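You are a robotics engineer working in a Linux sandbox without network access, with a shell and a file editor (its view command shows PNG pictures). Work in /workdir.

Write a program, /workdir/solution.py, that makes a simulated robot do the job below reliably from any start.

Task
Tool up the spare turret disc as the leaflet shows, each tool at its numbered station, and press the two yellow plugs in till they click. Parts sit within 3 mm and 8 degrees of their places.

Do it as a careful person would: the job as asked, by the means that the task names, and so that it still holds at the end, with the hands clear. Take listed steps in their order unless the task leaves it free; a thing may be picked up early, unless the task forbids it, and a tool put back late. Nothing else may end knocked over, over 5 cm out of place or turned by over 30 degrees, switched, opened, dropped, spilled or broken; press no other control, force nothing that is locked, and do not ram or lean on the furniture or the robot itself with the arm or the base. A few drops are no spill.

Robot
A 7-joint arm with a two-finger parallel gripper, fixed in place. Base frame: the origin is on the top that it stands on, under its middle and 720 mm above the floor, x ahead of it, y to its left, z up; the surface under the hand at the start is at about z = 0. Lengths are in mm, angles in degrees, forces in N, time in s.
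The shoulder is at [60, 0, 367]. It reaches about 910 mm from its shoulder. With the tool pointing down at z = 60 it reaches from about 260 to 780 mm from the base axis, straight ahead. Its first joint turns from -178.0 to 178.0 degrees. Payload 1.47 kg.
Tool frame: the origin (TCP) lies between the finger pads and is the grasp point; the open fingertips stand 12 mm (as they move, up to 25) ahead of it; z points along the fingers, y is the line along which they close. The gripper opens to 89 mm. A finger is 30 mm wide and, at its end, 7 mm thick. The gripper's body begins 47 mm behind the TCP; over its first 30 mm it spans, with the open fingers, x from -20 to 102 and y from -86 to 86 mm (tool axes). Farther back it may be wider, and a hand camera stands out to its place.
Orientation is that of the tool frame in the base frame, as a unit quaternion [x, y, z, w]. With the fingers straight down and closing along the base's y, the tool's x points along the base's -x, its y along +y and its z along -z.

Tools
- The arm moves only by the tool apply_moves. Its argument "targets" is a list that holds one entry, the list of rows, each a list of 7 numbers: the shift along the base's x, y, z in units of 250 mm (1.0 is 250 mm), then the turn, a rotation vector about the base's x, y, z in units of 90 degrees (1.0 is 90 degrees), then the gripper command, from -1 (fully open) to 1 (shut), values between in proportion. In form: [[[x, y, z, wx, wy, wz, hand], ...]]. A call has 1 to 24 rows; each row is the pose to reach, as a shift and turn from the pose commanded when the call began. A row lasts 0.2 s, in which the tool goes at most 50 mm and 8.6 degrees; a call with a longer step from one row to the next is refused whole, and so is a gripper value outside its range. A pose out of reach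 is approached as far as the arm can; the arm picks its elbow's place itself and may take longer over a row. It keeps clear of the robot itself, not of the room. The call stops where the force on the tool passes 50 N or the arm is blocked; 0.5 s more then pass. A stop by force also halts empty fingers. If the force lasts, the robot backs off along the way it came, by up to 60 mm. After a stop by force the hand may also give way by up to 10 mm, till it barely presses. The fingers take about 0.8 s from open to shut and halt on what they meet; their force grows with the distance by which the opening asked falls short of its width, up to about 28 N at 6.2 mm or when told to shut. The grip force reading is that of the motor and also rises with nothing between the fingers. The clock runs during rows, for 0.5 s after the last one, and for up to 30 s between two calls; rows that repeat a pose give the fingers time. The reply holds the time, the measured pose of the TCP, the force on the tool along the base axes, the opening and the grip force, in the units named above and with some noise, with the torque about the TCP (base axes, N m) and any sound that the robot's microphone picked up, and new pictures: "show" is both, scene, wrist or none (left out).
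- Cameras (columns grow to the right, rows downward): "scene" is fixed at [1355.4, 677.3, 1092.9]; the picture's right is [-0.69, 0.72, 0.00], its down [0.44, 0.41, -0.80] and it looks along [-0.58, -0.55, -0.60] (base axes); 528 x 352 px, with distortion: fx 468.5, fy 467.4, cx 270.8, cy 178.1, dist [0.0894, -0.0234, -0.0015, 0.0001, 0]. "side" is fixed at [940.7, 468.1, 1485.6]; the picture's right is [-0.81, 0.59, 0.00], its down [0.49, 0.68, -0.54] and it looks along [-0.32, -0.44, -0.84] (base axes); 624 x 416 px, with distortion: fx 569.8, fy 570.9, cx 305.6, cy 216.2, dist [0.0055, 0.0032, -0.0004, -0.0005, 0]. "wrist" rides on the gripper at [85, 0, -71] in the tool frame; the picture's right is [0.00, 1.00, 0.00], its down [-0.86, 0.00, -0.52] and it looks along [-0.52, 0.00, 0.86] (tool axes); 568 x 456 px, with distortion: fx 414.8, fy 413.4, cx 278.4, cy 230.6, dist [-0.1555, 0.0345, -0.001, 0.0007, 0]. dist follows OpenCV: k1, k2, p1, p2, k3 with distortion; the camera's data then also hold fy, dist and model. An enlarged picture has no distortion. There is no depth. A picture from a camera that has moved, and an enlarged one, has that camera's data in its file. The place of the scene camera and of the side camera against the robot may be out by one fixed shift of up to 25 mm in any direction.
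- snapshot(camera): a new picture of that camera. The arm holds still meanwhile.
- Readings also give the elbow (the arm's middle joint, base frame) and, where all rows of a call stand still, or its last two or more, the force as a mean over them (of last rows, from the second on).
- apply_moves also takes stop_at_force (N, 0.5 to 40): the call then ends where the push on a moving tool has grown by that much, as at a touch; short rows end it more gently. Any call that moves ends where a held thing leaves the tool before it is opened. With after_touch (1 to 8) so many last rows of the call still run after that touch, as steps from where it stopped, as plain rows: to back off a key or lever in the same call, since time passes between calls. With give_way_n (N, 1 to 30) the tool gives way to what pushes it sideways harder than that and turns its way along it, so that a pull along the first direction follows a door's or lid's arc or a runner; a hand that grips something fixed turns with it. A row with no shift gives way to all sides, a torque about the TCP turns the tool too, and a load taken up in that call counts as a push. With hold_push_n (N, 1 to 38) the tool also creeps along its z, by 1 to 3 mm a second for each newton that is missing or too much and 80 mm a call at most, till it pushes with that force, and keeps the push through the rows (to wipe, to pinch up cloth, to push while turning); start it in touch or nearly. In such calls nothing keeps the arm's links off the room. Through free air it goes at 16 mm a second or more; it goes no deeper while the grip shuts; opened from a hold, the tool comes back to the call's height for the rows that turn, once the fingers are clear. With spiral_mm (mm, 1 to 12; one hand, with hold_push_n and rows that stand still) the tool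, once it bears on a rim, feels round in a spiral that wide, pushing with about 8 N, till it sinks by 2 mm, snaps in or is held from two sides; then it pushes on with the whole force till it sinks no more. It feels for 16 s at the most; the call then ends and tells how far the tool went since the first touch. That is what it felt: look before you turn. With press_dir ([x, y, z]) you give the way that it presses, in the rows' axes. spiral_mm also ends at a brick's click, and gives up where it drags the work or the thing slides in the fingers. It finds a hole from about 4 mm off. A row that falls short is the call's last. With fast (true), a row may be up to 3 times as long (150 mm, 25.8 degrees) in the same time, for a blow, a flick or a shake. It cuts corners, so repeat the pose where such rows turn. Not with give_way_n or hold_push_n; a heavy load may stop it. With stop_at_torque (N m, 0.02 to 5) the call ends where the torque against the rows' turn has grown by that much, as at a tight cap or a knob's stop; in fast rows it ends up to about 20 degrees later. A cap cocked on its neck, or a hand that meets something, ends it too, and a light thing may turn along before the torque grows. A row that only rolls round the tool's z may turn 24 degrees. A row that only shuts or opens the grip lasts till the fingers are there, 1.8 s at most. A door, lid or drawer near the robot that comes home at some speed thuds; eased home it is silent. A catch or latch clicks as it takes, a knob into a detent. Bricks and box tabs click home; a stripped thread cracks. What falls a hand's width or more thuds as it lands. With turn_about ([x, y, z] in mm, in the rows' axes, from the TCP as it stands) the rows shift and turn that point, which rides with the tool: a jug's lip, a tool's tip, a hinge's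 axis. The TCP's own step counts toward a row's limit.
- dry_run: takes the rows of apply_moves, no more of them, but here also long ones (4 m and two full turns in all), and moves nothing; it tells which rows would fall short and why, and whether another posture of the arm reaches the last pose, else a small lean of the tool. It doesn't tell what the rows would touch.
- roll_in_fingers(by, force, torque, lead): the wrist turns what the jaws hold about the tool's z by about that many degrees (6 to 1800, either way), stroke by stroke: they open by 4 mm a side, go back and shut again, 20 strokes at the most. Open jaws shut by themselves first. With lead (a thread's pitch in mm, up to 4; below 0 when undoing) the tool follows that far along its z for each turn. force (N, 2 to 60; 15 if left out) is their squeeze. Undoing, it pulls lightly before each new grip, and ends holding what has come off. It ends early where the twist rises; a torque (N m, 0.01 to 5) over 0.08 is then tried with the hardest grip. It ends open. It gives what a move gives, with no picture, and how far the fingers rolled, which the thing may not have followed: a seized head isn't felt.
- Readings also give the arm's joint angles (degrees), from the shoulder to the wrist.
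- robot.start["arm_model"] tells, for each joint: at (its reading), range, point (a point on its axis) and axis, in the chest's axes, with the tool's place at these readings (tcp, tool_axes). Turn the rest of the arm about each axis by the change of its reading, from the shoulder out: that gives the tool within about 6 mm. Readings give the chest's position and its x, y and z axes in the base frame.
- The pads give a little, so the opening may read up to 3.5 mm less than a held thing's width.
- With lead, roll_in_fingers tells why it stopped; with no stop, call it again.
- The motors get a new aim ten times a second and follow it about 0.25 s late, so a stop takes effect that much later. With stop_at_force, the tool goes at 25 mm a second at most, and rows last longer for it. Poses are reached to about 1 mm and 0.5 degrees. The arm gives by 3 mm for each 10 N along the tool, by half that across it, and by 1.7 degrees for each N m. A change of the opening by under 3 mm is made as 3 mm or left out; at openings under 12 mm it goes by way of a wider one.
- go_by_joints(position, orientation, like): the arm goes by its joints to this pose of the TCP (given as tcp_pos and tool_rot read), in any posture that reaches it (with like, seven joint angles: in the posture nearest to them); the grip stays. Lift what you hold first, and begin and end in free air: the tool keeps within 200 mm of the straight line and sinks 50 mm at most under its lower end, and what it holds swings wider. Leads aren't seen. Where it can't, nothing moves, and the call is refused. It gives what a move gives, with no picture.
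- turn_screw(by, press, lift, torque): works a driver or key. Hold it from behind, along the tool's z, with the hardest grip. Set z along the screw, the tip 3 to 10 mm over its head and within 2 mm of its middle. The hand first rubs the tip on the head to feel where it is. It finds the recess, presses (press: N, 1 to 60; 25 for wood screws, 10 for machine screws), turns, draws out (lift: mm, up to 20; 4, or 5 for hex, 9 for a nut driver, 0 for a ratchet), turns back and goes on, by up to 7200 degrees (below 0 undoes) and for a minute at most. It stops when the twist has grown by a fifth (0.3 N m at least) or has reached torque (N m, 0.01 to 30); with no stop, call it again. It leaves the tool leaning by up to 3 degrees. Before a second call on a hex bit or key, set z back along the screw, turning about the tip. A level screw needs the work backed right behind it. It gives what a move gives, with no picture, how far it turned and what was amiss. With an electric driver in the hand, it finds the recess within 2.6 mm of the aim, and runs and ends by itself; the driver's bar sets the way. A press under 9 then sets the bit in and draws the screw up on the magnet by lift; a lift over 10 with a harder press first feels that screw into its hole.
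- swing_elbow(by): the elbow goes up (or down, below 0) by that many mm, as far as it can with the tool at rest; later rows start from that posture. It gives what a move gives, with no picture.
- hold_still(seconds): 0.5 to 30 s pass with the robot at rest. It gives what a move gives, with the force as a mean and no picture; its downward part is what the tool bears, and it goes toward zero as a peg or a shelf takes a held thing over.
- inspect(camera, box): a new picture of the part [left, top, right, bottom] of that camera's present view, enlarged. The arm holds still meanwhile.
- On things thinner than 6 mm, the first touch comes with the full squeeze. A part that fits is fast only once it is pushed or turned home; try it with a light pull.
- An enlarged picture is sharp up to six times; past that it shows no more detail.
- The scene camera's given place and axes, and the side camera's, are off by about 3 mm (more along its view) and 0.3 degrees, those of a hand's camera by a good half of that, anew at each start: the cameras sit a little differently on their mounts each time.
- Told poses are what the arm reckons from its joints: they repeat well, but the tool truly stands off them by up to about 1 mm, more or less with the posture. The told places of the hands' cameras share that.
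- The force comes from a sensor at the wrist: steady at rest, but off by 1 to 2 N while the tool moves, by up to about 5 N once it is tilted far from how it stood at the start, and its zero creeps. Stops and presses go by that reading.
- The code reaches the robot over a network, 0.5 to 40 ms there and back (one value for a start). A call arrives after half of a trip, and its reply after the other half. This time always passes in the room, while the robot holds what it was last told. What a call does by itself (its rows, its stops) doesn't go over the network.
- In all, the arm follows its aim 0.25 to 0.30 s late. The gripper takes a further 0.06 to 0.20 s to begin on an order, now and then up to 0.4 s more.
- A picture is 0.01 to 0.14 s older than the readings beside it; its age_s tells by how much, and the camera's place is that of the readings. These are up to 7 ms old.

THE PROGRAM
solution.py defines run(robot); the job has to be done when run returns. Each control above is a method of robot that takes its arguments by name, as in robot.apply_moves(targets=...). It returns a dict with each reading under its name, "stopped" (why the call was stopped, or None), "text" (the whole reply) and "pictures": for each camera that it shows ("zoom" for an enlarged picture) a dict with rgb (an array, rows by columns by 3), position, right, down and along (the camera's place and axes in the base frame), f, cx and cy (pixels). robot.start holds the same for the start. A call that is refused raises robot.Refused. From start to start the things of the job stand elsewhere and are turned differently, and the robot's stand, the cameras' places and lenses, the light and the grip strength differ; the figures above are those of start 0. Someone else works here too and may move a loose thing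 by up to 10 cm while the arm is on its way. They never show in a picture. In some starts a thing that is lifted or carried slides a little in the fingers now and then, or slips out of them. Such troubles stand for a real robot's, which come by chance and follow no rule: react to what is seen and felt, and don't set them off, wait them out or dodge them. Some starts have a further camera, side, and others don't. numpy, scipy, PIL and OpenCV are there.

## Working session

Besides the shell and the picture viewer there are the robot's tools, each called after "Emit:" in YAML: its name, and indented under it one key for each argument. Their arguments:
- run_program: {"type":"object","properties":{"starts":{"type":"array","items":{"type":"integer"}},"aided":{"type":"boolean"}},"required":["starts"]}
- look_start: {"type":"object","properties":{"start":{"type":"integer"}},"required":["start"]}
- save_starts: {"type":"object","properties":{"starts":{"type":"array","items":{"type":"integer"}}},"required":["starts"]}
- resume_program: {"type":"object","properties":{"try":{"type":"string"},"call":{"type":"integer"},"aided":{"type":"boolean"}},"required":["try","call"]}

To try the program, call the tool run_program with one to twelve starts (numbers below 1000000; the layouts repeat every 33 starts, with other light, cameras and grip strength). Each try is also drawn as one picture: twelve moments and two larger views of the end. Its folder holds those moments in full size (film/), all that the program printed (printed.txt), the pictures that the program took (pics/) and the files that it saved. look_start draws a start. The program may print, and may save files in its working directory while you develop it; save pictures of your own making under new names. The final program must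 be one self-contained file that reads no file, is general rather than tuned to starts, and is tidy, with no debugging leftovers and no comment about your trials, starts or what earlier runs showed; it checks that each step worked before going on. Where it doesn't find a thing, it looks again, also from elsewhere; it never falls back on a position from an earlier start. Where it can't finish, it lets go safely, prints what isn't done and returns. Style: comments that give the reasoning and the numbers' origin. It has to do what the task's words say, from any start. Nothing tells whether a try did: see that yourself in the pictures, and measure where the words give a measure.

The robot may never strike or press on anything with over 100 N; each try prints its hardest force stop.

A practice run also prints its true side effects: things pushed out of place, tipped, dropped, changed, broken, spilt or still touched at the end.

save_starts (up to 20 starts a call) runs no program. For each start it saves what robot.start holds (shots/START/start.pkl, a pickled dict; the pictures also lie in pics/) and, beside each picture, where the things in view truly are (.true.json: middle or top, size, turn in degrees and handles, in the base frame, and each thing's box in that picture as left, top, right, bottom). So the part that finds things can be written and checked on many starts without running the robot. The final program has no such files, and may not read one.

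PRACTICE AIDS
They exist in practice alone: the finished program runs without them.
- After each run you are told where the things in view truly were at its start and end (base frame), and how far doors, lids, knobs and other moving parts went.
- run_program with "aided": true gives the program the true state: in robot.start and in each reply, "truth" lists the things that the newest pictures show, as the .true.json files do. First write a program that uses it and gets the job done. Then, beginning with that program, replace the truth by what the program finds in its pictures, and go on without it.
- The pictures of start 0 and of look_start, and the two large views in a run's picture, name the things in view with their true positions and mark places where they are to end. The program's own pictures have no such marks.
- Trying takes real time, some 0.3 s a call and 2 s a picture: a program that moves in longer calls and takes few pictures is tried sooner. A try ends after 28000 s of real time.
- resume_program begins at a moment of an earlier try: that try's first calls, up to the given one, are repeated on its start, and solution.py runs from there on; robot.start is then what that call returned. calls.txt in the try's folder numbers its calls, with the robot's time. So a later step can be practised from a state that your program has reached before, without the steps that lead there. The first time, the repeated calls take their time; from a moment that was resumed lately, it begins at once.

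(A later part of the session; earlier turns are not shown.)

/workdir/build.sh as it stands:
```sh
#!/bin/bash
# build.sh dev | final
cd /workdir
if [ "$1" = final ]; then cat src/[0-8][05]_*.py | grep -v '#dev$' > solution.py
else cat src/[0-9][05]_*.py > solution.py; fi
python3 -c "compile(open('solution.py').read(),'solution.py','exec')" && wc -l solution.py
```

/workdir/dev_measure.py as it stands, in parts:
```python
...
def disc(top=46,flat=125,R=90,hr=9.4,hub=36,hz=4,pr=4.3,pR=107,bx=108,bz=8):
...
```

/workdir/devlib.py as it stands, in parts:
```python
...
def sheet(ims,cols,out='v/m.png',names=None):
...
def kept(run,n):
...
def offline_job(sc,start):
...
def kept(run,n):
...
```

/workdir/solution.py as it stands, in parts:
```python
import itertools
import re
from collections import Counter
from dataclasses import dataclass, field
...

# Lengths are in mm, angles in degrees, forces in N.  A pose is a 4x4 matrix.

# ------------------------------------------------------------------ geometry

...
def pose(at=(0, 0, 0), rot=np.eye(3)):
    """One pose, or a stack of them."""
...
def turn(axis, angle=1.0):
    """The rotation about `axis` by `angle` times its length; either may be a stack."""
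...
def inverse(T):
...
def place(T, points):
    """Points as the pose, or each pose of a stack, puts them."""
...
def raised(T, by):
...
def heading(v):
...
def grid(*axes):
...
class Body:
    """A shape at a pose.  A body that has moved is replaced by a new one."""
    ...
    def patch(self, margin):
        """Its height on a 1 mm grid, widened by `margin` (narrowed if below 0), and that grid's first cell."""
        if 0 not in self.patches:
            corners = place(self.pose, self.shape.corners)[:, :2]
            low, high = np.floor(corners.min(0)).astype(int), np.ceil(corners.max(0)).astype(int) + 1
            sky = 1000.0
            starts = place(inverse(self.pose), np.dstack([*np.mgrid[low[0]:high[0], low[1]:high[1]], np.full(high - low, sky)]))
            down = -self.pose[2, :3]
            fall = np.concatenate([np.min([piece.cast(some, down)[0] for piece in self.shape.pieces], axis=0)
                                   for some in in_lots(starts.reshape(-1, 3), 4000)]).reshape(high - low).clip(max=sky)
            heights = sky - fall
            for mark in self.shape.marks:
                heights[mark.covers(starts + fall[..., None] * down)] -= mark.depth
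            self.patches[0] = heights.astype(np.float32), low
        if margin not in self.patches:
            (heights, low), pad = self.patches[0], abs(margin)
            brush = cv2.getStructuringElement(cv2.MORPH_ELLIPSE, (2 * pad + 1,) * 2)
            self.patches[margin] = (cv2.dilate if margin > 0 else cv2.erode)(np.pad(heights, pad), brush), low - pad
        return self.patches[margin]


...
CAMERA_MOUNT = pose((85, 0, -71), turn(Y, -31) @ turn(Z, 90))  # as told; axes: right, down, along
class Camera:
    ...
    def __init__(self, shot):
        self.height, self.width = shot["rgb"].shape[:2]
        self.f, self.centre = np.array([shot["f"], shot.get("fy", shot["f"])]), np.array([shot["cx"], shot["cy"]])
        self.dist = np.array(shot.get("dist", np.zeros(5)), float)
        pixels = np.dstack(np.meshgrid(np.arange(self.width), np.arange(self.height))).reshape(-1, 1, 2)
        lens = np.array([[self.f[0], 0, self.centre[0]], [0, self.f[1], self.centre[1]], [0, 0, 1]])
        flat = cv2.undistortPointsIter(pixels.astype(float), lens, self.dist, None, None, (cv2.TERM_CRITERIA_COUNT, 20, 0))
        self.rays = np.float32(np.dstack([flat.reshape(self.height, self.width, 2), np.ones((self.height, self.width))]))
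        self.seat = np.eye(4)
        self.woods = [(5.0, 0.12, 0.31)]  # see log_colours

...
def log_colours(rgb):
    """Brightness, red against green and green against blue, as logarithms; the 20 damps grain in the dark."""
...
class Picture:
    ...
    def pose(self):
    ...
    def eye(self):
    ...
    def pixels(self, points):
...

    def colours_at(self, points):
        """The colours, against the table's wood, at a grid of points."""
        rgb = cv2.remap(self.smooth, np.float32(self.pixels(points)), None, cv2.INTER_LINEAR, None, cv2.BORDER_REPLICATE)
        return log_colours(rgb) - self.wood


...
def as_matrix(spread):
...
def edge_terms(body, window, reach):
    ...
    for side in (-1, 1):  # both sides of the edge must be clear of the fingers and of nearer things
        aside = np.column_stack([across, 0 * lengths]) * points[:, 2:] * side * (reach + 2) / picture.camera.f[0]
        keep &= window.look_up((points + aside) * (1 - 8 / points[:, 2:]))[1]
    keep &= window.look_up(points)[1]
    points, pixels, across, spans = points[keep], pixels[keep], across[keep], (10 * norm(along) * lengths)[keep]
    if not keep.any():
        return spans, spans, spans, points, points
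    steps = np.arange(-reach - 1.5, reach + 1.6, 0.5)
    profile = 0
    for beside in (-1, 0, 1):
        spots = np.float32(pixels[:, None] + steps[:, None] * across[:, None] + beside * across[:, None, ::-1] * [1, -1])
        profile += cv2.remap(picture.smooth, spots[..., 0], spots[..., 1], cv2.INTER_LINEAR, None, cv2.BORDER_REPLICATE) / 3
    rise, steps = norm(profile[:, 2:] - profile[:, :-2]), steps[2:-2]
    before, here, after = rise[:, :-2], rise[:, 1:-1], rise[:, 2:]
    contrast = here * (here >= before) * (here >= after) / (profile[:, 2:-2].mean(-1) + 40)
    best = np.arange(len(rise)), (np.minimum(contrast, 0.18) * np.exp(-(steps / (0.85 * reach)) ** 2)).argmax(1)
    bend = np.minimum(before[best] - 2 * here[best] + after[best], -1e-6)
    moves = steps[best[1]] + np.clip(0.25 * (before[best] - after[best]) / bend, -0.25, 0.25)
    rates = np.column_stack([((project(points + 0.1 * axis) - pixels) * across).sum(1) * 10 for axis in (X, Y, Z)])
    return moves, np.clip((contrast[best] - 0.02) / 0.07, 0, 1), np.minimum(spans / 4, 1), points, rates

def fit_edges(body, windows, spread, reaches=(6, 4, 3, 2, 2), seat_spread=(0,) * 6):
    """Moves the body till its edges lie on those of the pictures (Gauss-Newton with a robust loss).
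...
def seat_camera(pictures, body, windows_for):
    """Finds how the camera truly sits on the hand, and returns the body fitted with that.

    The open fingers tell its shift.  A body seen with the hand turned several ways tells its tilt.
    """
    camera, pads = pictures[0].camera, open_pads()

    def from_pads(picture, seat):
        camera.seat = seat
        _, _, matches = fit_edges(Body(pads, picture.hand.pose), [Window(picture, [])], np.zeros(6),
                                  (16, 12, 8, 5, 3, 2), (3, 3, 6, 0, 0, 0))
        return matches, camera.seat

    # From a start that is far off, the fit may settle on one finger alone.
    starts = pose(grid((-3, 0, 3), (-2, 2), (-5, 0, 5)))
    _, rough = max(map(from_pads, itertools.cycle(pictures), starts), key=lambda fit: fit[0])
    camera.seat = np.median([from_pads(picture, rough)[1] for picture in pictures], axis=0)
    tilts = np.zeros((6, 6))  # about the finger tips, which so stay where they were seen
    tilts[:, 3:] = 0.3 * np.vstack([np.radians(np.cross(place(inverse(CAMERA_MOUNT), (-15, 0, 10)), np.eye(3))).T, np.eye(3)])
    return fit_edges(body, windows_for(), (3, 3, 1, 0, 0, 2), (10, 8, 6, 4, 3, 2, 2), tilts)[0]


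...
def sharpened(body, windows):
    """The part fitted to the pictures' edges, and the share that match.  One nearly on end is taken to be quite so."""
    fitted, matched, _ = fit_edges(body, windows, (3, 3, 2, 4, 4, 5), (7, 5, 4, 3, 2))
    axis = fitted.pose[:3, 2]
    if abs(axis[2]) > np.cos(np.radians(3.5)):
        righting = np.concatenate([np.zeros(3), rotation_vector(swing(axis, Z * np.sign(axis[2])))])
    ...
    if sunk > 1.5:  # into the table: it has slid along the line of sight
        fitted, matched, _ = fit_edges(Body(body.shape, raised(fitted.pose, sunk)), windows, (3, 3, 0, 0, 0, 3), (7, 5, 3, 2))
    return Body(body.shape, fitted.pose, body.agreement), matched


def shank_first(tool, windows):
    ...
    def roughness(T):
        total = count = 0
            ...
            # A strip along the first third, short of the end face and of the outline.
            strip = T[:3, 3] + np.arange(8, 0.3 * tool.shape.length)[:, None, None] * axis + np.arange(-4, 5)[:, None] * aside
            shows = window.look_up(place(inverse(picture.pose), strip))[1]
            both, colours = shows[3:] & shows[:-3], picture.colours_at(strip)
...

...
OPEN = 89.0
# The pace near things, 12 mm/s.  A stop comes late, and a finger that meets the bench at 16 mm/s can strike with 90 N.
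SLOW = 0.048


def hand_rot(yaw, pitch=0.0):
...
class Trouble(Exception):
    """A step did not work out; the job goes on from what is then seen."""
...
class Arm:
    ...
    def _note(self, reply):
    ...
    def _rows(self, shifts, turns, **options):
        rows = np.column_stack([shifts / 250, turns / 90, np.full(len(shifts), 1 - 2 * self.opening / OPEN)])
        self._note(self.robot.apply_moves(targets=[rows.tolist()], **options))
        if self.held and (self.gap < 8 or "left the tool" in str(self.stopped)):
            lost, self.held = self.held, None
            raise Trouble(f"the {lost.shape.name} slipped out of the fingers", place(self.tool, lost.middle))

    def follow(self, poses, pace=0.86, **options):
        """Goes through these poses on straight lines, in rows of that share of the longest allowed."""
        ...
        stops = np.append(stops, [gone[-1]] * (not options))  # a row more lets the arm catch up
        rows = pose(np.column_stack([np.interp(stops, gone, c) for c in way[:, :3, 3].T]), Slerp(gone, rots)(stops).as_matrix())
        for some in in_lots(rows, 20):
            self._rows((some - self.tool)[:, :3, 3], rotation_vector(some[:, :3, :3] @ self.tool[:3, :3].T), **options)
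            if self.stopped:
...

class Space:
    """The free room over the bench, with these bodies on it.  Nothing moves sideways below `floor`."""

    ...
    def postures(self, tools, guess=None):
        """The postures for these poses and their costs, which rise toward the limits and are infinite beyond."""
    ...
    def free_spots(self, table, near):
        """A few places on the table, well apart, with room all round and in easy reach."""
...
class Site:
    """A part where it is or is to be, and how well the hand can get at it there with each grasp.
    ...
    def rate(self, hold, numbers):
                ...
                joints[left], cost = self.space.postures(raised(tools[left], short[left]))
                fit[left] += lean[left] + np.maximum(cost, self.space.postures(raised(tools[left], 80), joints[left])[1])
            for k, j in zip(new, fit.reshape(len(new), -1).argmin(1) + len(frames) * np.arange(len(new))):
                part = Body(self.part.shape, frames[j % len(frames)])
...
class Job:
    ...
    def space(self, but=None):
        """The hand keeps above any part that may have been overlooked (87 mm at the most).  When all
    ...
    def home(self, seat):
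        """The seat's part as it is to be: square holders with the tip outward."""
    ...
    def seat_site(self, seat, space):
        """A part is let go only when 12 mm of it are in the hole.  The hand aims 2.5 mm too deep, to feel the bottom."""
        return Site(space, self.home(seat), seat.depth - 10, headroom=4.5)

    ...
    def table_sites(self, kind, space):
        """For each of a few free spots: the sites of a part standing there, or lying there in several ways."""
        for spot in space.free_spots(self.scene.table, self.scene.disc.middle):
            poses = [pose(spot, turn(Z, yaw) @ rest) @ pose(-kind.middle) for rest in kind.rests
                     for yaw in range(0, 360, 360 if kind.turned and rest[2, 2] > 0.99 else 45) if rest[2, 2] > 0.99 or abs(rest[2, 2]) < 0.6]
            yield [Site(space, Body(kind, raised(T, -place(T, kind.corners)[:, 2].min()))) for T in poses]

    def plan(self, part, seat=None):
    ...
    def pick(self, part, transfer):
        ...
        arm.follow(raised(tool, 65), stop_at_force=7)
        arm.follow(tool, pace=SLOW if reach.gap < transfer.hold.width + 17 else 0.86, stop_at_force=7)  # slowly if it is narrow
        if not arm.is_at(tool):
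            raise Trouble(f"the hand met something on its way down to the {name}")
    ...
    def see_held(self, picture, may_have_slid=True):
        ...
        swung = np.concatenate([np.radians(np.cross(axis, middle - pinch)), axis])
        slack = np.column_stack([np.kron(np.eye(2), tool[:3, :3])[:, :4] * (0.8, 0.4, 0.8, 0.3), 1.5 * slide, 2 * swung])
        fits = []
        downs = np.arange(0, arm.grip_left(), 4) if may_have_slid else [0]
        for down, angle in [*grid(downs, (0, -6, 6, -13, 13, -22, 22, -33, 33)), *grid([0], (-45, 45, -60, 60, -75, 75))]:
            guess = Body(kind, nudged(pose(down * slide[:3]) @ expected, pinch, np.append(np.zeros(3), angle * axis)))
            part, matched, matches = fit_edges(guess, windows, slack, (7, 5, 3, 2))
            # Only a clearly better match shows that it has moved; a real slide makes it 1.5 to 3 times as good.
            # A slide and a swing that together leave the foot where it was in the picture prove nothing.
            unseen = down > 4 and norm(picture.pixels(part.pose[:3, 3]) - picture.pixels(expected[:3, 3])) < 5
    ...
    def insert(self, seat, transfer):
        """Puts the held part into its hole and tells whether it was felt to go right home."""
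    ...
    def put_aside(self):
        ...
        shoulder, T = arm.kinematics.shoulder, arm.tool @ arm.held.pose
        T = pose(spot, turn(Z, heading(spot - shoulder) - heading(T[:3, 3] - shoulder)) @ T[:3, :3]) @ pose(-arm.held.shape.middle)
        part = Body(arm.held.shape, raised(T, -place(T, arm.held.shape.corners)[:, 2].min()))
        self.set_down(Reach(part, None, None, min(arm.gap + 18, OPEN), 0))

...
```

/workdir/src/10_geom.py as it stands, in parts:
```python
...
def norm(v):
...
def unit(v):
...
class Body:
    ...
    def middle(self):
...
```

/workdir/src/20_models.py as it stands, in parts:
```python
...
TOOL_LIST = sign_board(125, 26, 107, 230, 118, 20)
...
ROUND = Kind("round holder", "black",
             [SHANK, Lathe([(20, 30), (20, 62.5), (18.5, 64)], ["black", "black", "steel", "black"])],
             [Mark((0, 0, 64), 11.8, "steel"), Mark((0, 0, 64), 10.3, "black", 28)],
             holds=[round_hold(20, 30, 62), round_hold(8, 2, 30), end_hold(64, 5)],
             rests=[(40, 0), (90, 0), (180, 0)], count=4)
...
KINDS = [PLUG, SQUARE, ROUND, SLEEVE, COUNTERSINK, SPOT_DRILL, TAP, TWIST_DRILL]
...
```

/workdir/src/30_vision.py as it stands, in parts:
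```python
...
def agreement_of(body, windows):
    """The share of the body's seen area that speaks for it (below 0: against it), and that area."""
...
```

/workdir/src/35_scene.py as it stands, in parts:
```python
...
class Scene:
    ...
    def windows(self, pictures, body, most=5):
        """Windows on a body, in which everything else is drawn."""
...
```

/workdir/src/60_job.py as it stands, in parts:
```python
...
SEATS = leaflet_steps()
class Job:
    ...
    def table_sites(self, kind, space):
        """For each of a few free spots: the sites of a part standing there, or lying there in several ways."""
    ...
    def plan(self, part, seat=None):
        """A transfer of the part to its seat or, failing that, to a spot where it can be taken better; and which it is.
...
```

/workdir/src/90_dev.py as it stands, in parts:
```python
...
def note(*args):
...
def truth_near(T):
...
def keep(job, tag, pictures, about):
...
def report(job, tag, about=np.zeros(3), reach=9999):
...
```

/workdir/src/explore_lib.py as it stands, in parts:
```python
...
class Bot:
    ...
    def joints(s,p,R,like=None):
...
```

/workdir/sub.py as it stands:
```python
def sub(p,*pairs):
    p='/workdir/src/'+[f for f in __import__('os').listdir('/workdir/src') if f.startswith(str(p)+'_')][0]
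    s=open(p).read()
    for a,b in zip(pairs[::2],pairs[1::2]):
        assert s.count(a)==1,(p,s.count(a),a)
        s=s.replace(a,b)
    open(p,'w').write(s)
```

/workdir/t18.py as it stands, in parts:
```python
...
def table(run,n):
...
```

```bash
cd /workdir && cat > e2.py <<'EOF'
from sub import sub
sub(10, '''import itertools
import re
''', '''"""Tools up the spare turret disc as its leaflet shows.

The disc, the racks, the two boards and the sixteen parts are known by their shapes and finishes only.  Where
they stand is found with the hand's camera, by fitting these models to the colours and edges of its pictures.

For each place on the disc, in the leaflet's order, the program
  1. takes a close look at a fitting part,
  2. plans a grasp that suits both where the part is and where it is to go, or else one that sets it down
     in a better way first,
  3. looks how the part sits in the fingers, lines it up with its hole and lowers it by feel,
  4. checks by feel and by sight that it is home.
After any trouble it frees the hand, looks again and goes on from what it then sees.

Lengths are in mm, angles in degrees, forces in N.  A pose is a 4x4 matrix.
"""
import itertools
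import re
''',
'''# Lengths are in mm, angles in degrees, forces in N.  A pose is a 4x4 matrix.

''', '''
''',
'''            sky = 1000.0
            starts = place(inverse(self.pose), np.dstack([*np.mgrid[low[0]:high[0], low[1]:high[1]], np.full(high - low, sky)]))
            down = -self.pose[2, :3]
''', '''            cells, sky = np.mgrid[low[0]:high[0], low[1]:high[1]], 1000.0
            starts, down = place(inverse(self.pose), np.dstack([*cells, np.full(high - low, sky)])), -self.pose[2, :3]
''')
sub(30, '''        flat = cv2.undistortPointsIter(pixels.astype(float), lens, self.dist, None, None, (cv2.TERM_CRITERIA_COUNT, 20, 0))
        self.rays = np.float32(np.dstack([flat.reshape(self.height, self.width, 2), np.ones((self.height, self.width))]))
''', '''        rounds = cv2.TERM_CRITERIA_COUNT, 20, 0
        flat = cv2.undistortPointsIter(pixels.astype(float), lens, self.dist, None, None, rounds)
        self.rays = np.float32(np.insert(flat, 2, 1, axis=2)).reshape(self.height, self.width, 3)
''',
'''    def colours_at(self, points):
        """The colours, against the table's wood, at a grid of points."""
        rgb = cv2.remap(self.smooth, np.float32(self.pixels(points)), None, cv2.INTER_LINEAR, None, cv2.BORDER_REPLICATE)
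        return log_colours(rgb) - self.wood
''', '''    def sample(self, pixels):
        """Red, green and blue at a grid of places in the picture."""
        return cv2.remap(self.smooth, np.float32(pixels), None, cv2.INTER_LINEAR, None, cv2.BORDER_REPLICATE)

    def colours_at(self, points):
        """The colours, against the table's wood, at a grid of points."""
        return log_colours(self.sample(self.pixels(points))) - self.wood
''',
'''    profile = 0
    for beside in (-1, 0, 1):
        spots = np.float32(pixels[:, None] + steps[:, None] * across[:, None] + beside * across[:, None, ::-1] * [1, -1])
        profile += cv2.remap(picture.smooth, spots[..., 0], spots[..., 1], cv2.INTER_LINEAR, None, cv2.BORDER_REPLICATE) / 3
''', '''    spots, beside = pixels[:, None] + steps[:, None] * across[:, None], across[:, None, ::-1] * [1, -1]
    profile = np.mean([picture.sample(spots + k * beside) for k in (-1, 0, 1)], axis=0)
''',
'''    tilts = np.zeros((6, 6))  # about the finger tips, which so stay where they were seen
    tilts[:, 3:] = 0.3 * np.vstack([np.radians(np.cross(place(inverse(CAMERA_MOUNT), (-15, 0, 10)), np.eye(3))).T, np.eye(3)])
''', '''    # It is tilted about the finger tips, which so stay where they were seen, by about the told 0.3 degrees.
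    tips, tilts = place(inverse(CAMERA_MOUNT), (-15, 0, 10)), np.zeros((6, 6))
    tilts[:, 3:] = 0.3 * np.vstack([np.radians(np.cross(tips, np.eye(3))).T, np.eye(3)])
''')
sub(35, '''        fitted, matched, _ = fit_edges(Body(body.shape, raised(fitted.pose, sunk)), windows, (3, 3, 0, 0, 0, 3), (7, 5, 3, 2))
''', '''        fitted = Body(body.shape, raised(fitted.pose, sunk))
        fitted, matched, _ = fit_edges(fitted, windows, (3, 3, 0, 0, 0, 3), (7, 5, 3, 2))
''',
'''            strip = T[:3, 3] + np.arange(8, 0.3 * tool.shape.length)[:, None, None] * axis + np.arange(-4, 5)[:, None] * aside
''', '''            line = T[:3, 3] + np.outer(np.arange(8, 0.3 * tool.shape.length), axis)
            strip = line[:, None] + np.outer(np.arange(-4, 5), aside)
''')
sub(40, '''# The pace near things, 12 mm/s.  A stop comes late, and a finger that meets the bench at 16 mm/s can strike with 90 N.
''', '''# The pace near things, 12 mm/s: a stop takes effect 0.25 s late, so the hand then goes on by only 3 mm.
''',
'''        rows = pose(np.column_stack([np.interp(stops, gone, c) for c in way[:, :3, 3].T]), Slerp(gone, rots)(stops).as_matrix())
''', '''        places = np.column_stack([np.interp(stops, gone, along) for along in way[:, :3, 3].T])
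        rows = pose(places, Slerp(gone, rots)(stops).as_matrix())
''',
'''        self._note(self.robot.apply_moves(targets=[rows.tolist()], **options))
''', '''        try:
            self._note(self.robot.apply_moves(targets=[rows.tolist()], **options))
        except self.robot.Refused as refusal:
            raise Trouble(f"a move was refused ({refusal})") from refusal
''')
sub(50, '''                fit[left] += lean[left] + np.maximum(cost, self.space.postures(raised(tools[left], 80), joints[left])[1])
''', '''                _, cost_above = self.space.postures(raised(tools[left], 80), joints[left])
                fit[left] += lean[left] + np.maximum(cost, cost_above)
''')
sub(60, '''        """A part is let go only when 12 mm of it are in the hole.  The hand aims 2.5 mm too deep, to feel the bottom."""
''', '''        """A part is let go only when 10 mm of it are in the hole.  The hand goes 2.5 mm deeper, to feel the bottom."""
''',
'''        for spot in space.free_spots(self.scene.table, self.scene.disc.middle):
            poses = [pose(spot, turn(Z, yaw) @ rest) @ pose(-kind.middle) for rest in kind.rests
                     for yaw in range(0, 360, 360 if kind.turned and rest[2, 2] > 0.99 else 45) if rest[2, 2] > 0.99 or abs(rest[2, 2]) < 0.6]
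            yield [Site(space, Body(kind, raised(T, -place(T, kind.corners)[:, 2].min()))) for T in poses]
''', '''        upright, *others = kind.rests
        yaws = turn(Z, np.arange(0, 360, 45))
        rots = [*yaws[:1 if kind.turned else None] @ upright]
        rots += [yaw @ rest for rest in others if abs(rest[2, 2]) < 0.6 for yaw in yaws]
        for spot in space.free_spots(self.scene.table, self.scene.disc.middle):
            yield [Site(space, on_table(kind, spot, rot)) for rot in rots]
''',
'''        arm.follow(tool, pace=SLOW if reach.gap < transfer.hold.width + 17 else 0.86, stop_at_force=7)  # slowly if it is narrow
''', '''        narrow = reach.gap < transfer.hold.width + 17
        arm.follow(tool, pace=SLOW if narrow else BRISK, stop_at_force=7)
''',
'''        slack = np.column_stack([np.kron(np.eye(2), tool[:3, :3])[:, :4] * (0.8, 0.4, 0.8, 0.3), 1.5 * slide, 2 * swung])
''', '''        play = np.kron(np.eye(2), tool[:3, :3])[:, :4] * (0.8, 0.4, 0.8, 0.3)  # along the tool's axes, and about its x
        slack = np.column_stack([play, 1.5 * slide, 2 * swung])
''',
'''        for down, angle in [*grid(downs, (0, -6, 6, -13, 13, -22, 22, -33, 33)), *grid([0], (-45, 45, -60, 60, -75, 75))]:
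''', '''        small, large = (0, -6, 6, -13, 13, -22, 22, -33, 33), (-45, 45, -60, 60, -75, 75)
        for down, angle in [*grid(downs, small), *grid([0], large)]:
''',
'''            # Only a clearly better match shows that it has moved; a real slide makes it 1.5 to 3 times as good.
''', '''            # Among so many guesses one will match a little better by chance, so it takes a clear lead.
''',
'''        T = pose(spot, turn(Z, heading(spot - shoulder) - heading(T[:3, 3] - shoulder)) @ T[:3, :3]) @ pose(-arm.held.shape.middle)
        part = Body(arm.held.shape, raised(T, -place(T, arm.held.shape.corners)[:, 2].min()))
''', '''        swept = turn(Z, heading(spot - shoulder) - heading(T[:3, 3] - shoulder))
        part = on_table(arm.held.shape, spot, swept @ T[:3, :3])
''')
sub(50, '''class Space:
''', '''def on_table(kind, spot, rot):
    """A part so turned, with its middle over a spot and its lowest point on the table."""
    T = pose(spot, rot) @ pose(-kind.middle)
    return Body(kind, raised(T, -place(T, kind.corners)[:, 2].min()))


class Space:
''')
sub(40, '''SLOW = 0.048
''', '''SLOW = 0.048
BRISK = 0.86
''', '''    def follow(self, poses, pace=0.86, **options):''', '''    def follow(self, poses, pace=BRISK, **options):''',
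'''# The pace near things, 12 mm/s: a stop takes effect 0.25 s late, so the hand then goes on by only 3 mm.
''', '''# Paces are shares of the longest row, 50 mm or 8.6 degrees in 0.2 s.  Near things the hand goes at 12 mm/s,
# for a stop takes effect 0.25 s late.  Elsewhere rows are kept just short enough not to be refused.
''')
EOF
python3 e2.py; ./build.sh final; awk 'length>120' solution.py
cat > unused.py <<'EOF'
import ast,re,collections
s=open('solution.py').read(); t=ast.parse(s)
names=collections.Counter(re.findall(r'\w+',s))
for n in ast.walk(t):
    if isinstance(n,(ast.FunctionDef,ast.ClassDef)) and names[n.name]<2: print('unused def',n.name)
    if isinstance(n,(ast.Import,ast.ImportFrom)):
        for a in n.names:
            if names[a.asname or a.name]<2: print('unused import',a.name)
    if isinstance(n,ast.FunctionDef):
        st=[x.id for x in ast.walk(n) if isinstance(x,ast.Name) and isinstance(x.ctx,ast.Store)]+[a.arg for a in n.args.args]
        ld={x.id for x in ast.walk(n) if isinstance(x,ast.Name) and isinstance(x.ctx,ast.Load)}
        u=set(st)-ld-{'_','self'}
        if u: print(n.name,'unused',u)
for n in t.body:
    if isinstance(n,ast.Assign):
        for x in ast.walk(n.targets[0]):
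            if isinstance(x,ast.Name) and names[x.id]<2: print('unused const',x.id)
attrs={x.attr for x in ast.walk(t) if isinstance(x,ast.Attribute) and isinstance(x.ctx,ast.Store)}-{x.attr for x in ast.walk(t) if isinstance(x,ast.Attribute) and isinstance(x.ctx,ast.Load)}
print('attrs',attrs)
print([w for w in ('note(','keep(','report(','truth','#dev') if w in s.replace('_note(','')])
EOF
python3 unused.py
```

```text
2163 solution.py
unused def __str__
see_hole unused {'matched'}
seat_part unused {'area'}
attrs set()
[]
```

```bash
cd /workdir && cat > e3.py <<'EOF'
from sub import sub
sub(60, '''            fitted, matched, _ = fit_edges(socket, windows, (0.8, 0.8, 0, 0, 0, 0.2), (5, 4, 3, 2))
            note("hole", place(fitted.pose @ inverse(socket.pose), mouth) - mouth, matched, agreement_of(fitted, windows)) #dev
''', '''            fitted, _, _ = fit_edges(socket, windows, (0.8, 0.8, 0, 0, 0, 0.2), (5, 4, 3, 2))
            note("hole", place(fitted.pose @ inverse(socket.pose), mouth) - mouth, agreement_of(fitted, windows)) #dev
''', '''        agreement, area = agreement_of(part, self.scene.windows([picture], part))
        note("after", felt_home, agreement, area, truth_near(part.pose)) #dev
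''', '''        agreement, _ = agreement_of(part, self.scene.windows([picture], part))
        note("after", felt_home, agreement, _, truth_near(part.pose)) #dev
''')
EOF
python3 e3.py; ./build.sh dev
cat > t43.py <<'EOF'
from devlib import *
ims=[];names=[]
for run in ['027_start33','027_start35','027_start37','027_start39','027_start41','027_start43','030_start50','030_start52','030_start54','030_start56','032_start58','033_start59']:
    sc,pics,d=kept(run,2); _,pics,_=kept(run,1)
    b=[f for f in sc.fixtures if f.shape is TOOL_LIST][0]
    u,v=np.meshgrid(np.linspace(125,-125,330),np.linspace(1,0,300))
    P=place(b.pose,np.dstack([u,-v*107,26+v*204]).reshape(-1,3)).reshape(300,330,3)
    n=b.pose[:3,:3]@unit(np.array([0,204,107.]))
    def good(p):
        px=p.pixels(P[::30,::30]); 
        return ((px>0)&(px<[568,380])).all(-1).mean()*(unit(p.eye-b.middle)@n)/norm(p.eye-b.middle)**2
    p=max(pics,key=good)
    ims.append(cv2.remap(p.rgb,np.float32(p.pixels(P)),None,cv2.INTER_CUBIC)); names.append(run[4:])
sheet(ims,4,names=names)
EOF
python3 t43.py
```

```text
2281 solution.py
```

View /workdir/v/m.png

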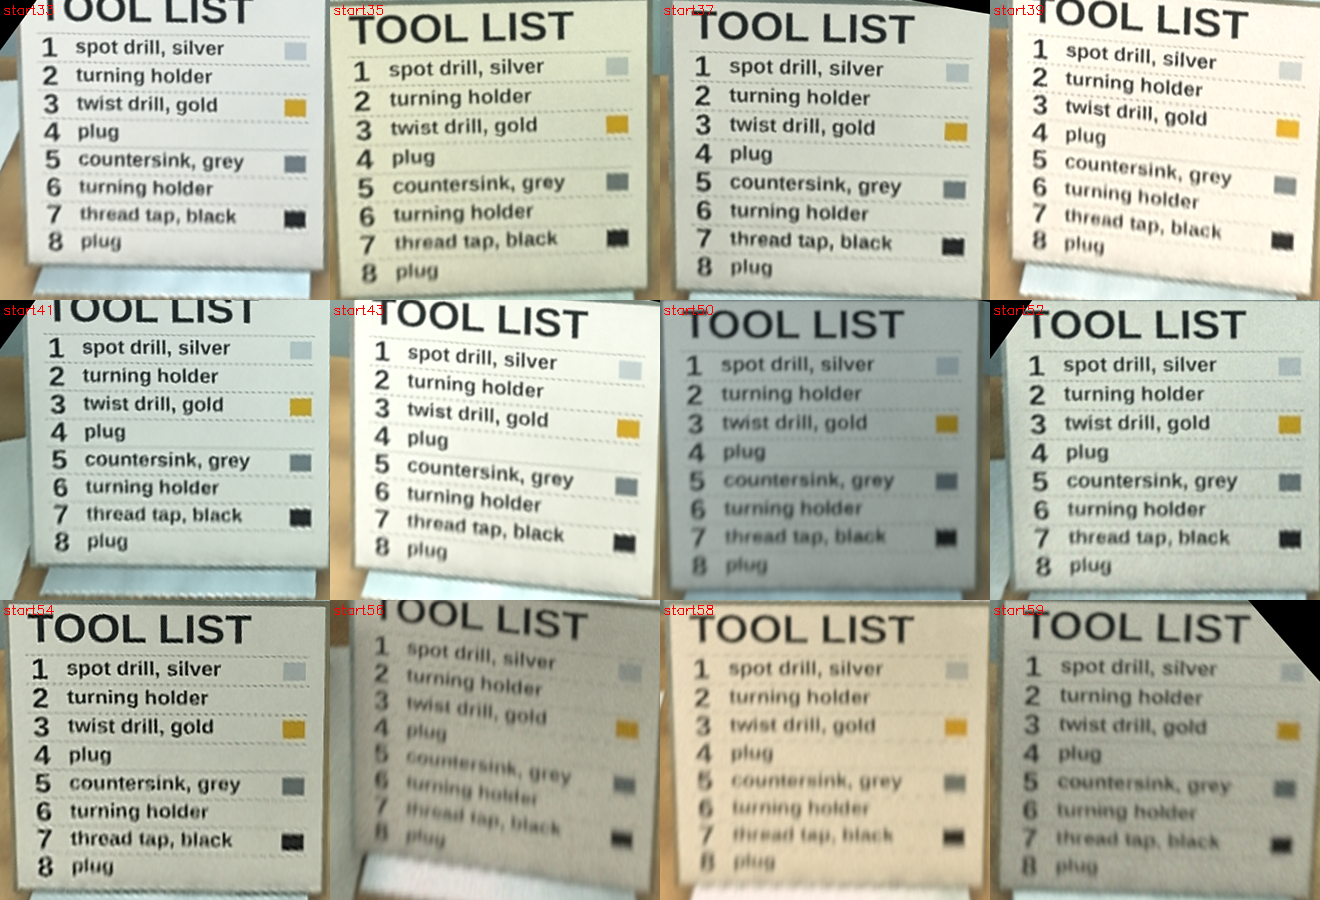

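```bash
cd /workdir && cat both.sh; (SEL=bad timeout 280 bash both.sh t17.py 2>&1 | tail -25 | cut -c1-160); cat > t44.py <<'EOF'
from devlib import *
sc,pics,d=kept('033_start59',51)
j=offline_job(sc,26)
for part in sc.loose:
    if part.shape in (ROUND,) :
        seat=[s for s in SEATS if s.kind is part.shape and s.station==7][0]
        t=time.time(); tr,direct=j.plan(part,seat); print(part.shape.name,part.middle.round(),tr.cost,direct,time.time()-t)
sp=j.space()
for k in KINDS: print(k.name,len(next(j.table_sites(k,sp))))
EOF
python3 t44.py
```

```text
export OMP_NUM_THREADS=1 OPENBLAS_NUM_THREADS=1; python3 $1 0 > /tmp/a 2>&1 & python3 $1 1 > /tmp/b 2>&1; wait; cat /tmp/a /tmp/b
030_start50  160 spot dri m0.40 before [0.3 0.4 5.2] T0  after [0.3 0.4 4.9] T0  true T180 BAD
030_start50  172 spot dri m0.45 before [-0.4 0.9 4.7] T0  after [-0.2 1.0 3.9] T0  true T180 BAD
030_start51    9 thread t m0.41 before [18.1 18.3 -1.7] T89  after [18.0 18.4 -1.2] T89  true T90 BAD
030_start51  114 spot dri m0.26 before [0.6 3.2 -1.7] T90  after [0.7 5.3 -2.0] T79  true T93 BAD
030_start56   55 square h m0.57 before [1.8 -0.6 0.3] T0  after [1.1 -2.1 1.7] T4  true T0 
030_start57   41 square h m0.49 before [-2.5 1.9 -0.1] T0  after [-1.8 1.0 -1.0] T0  true T0 
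033_start59   26 square h m0.67 before [1.1 -2.2 3.2] T0  after [1.1 -2.7 2.9] T1  true T0 BAD
033_start59   39 round ho m0.63 before [1.6 -1.8 4.2] T0  after [0.7 -1.3 1.8] T0  true T1 
033_start59   65 round ho m0.67 before [1.1 -1.9 3.9] T0  after [1.2 -0.5 2.5] T1  true T2 
033_start59  101 counters m0.52 before [1.1 -1.3 3.5] T0  after [1.2 -1.5 3.3] T0  true T0 BAD
033_start59  113 counters m0.52 before [1.3 -1.6 4.3] T0  after [1.6 -1.7 3.7] T0  true T0 BAD
033_start59  125 counters m0.48 before [1.5 -1.0 3.6] T0  after [1.3 -1.3 4.2] T0  true T1 BAD
033_start59  137 counters m0.49 before [0.9 -2.0 5.1] T0  after [1.0 -2.3 4.9] T0  true T1 BAD
033_start59  149 counters m0.51 before [1.2 -1.2 3.7] T0  after [1.3 -1.5 3.5] T0  true T1 BAD
033_start59  161 counters m0.51 before [0.8 -0.9 4.0] T0  after [1.0 -1.0 3.9] T0  true T0 BAD
033_start59  170 spot dri m0.65 before [0.8 -0.9 2.5] T0  after [0.9 -0.9 3.1] T0  true T0 
033_start59  182 thread t m0.49 before [1.6 -1.2 3.5] T0  after [1.3 -0.9 3.4] T0  true T1 BAD
033_start59  193 twist dr m0.67 before [0.7 -0.5 3.5] T0  after [0.5 -0.7 3.0] T0  true T0 
033_start59  206 counters m0.54 before [1.2 -1.3 3.6] T0  after [1.3 -1.4 3.1] T0  true T1 BAD
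033_start59  218 counters m0.44 before [1.0 -1.0 4.3] T0  after [1.1 -1.5 3.9] T0  true T1 BAD
033_start59  230 counters m0.35 before [1.6 -0.8 3.7] T0  after [1.4 -1.5 4.2] T0  true T2 BAD
033_start59  242 counters m0.47 before [1.1 -0.9 3.5] T0  after [1.2 -1.2 3.6] T0  true T0 BAD
033_start59  254 counters m0.48 before [1.0 -1.0 4.3] T0  after [1.1 -1.2 3.9] T0  true T1 BAD
033_start59  266 counters m0.52 before [0.9 -1.0 4.1] T0  after [0.8 -1.2 3.7] T0  true T1 BAD
time 0.6398823769134883 1.5434136390686035
round holder [ 545. -439.   35.] 0.7058579028603422 True 2.9105520248413086
round holder [522.  -8.  35.] 2.102953624143022 False 5.959978342056274
plug 17
square holder 56
round holder 9
sleeve 9
countersink 9
spot drill 9
thread tap 9
twist drill 9
```

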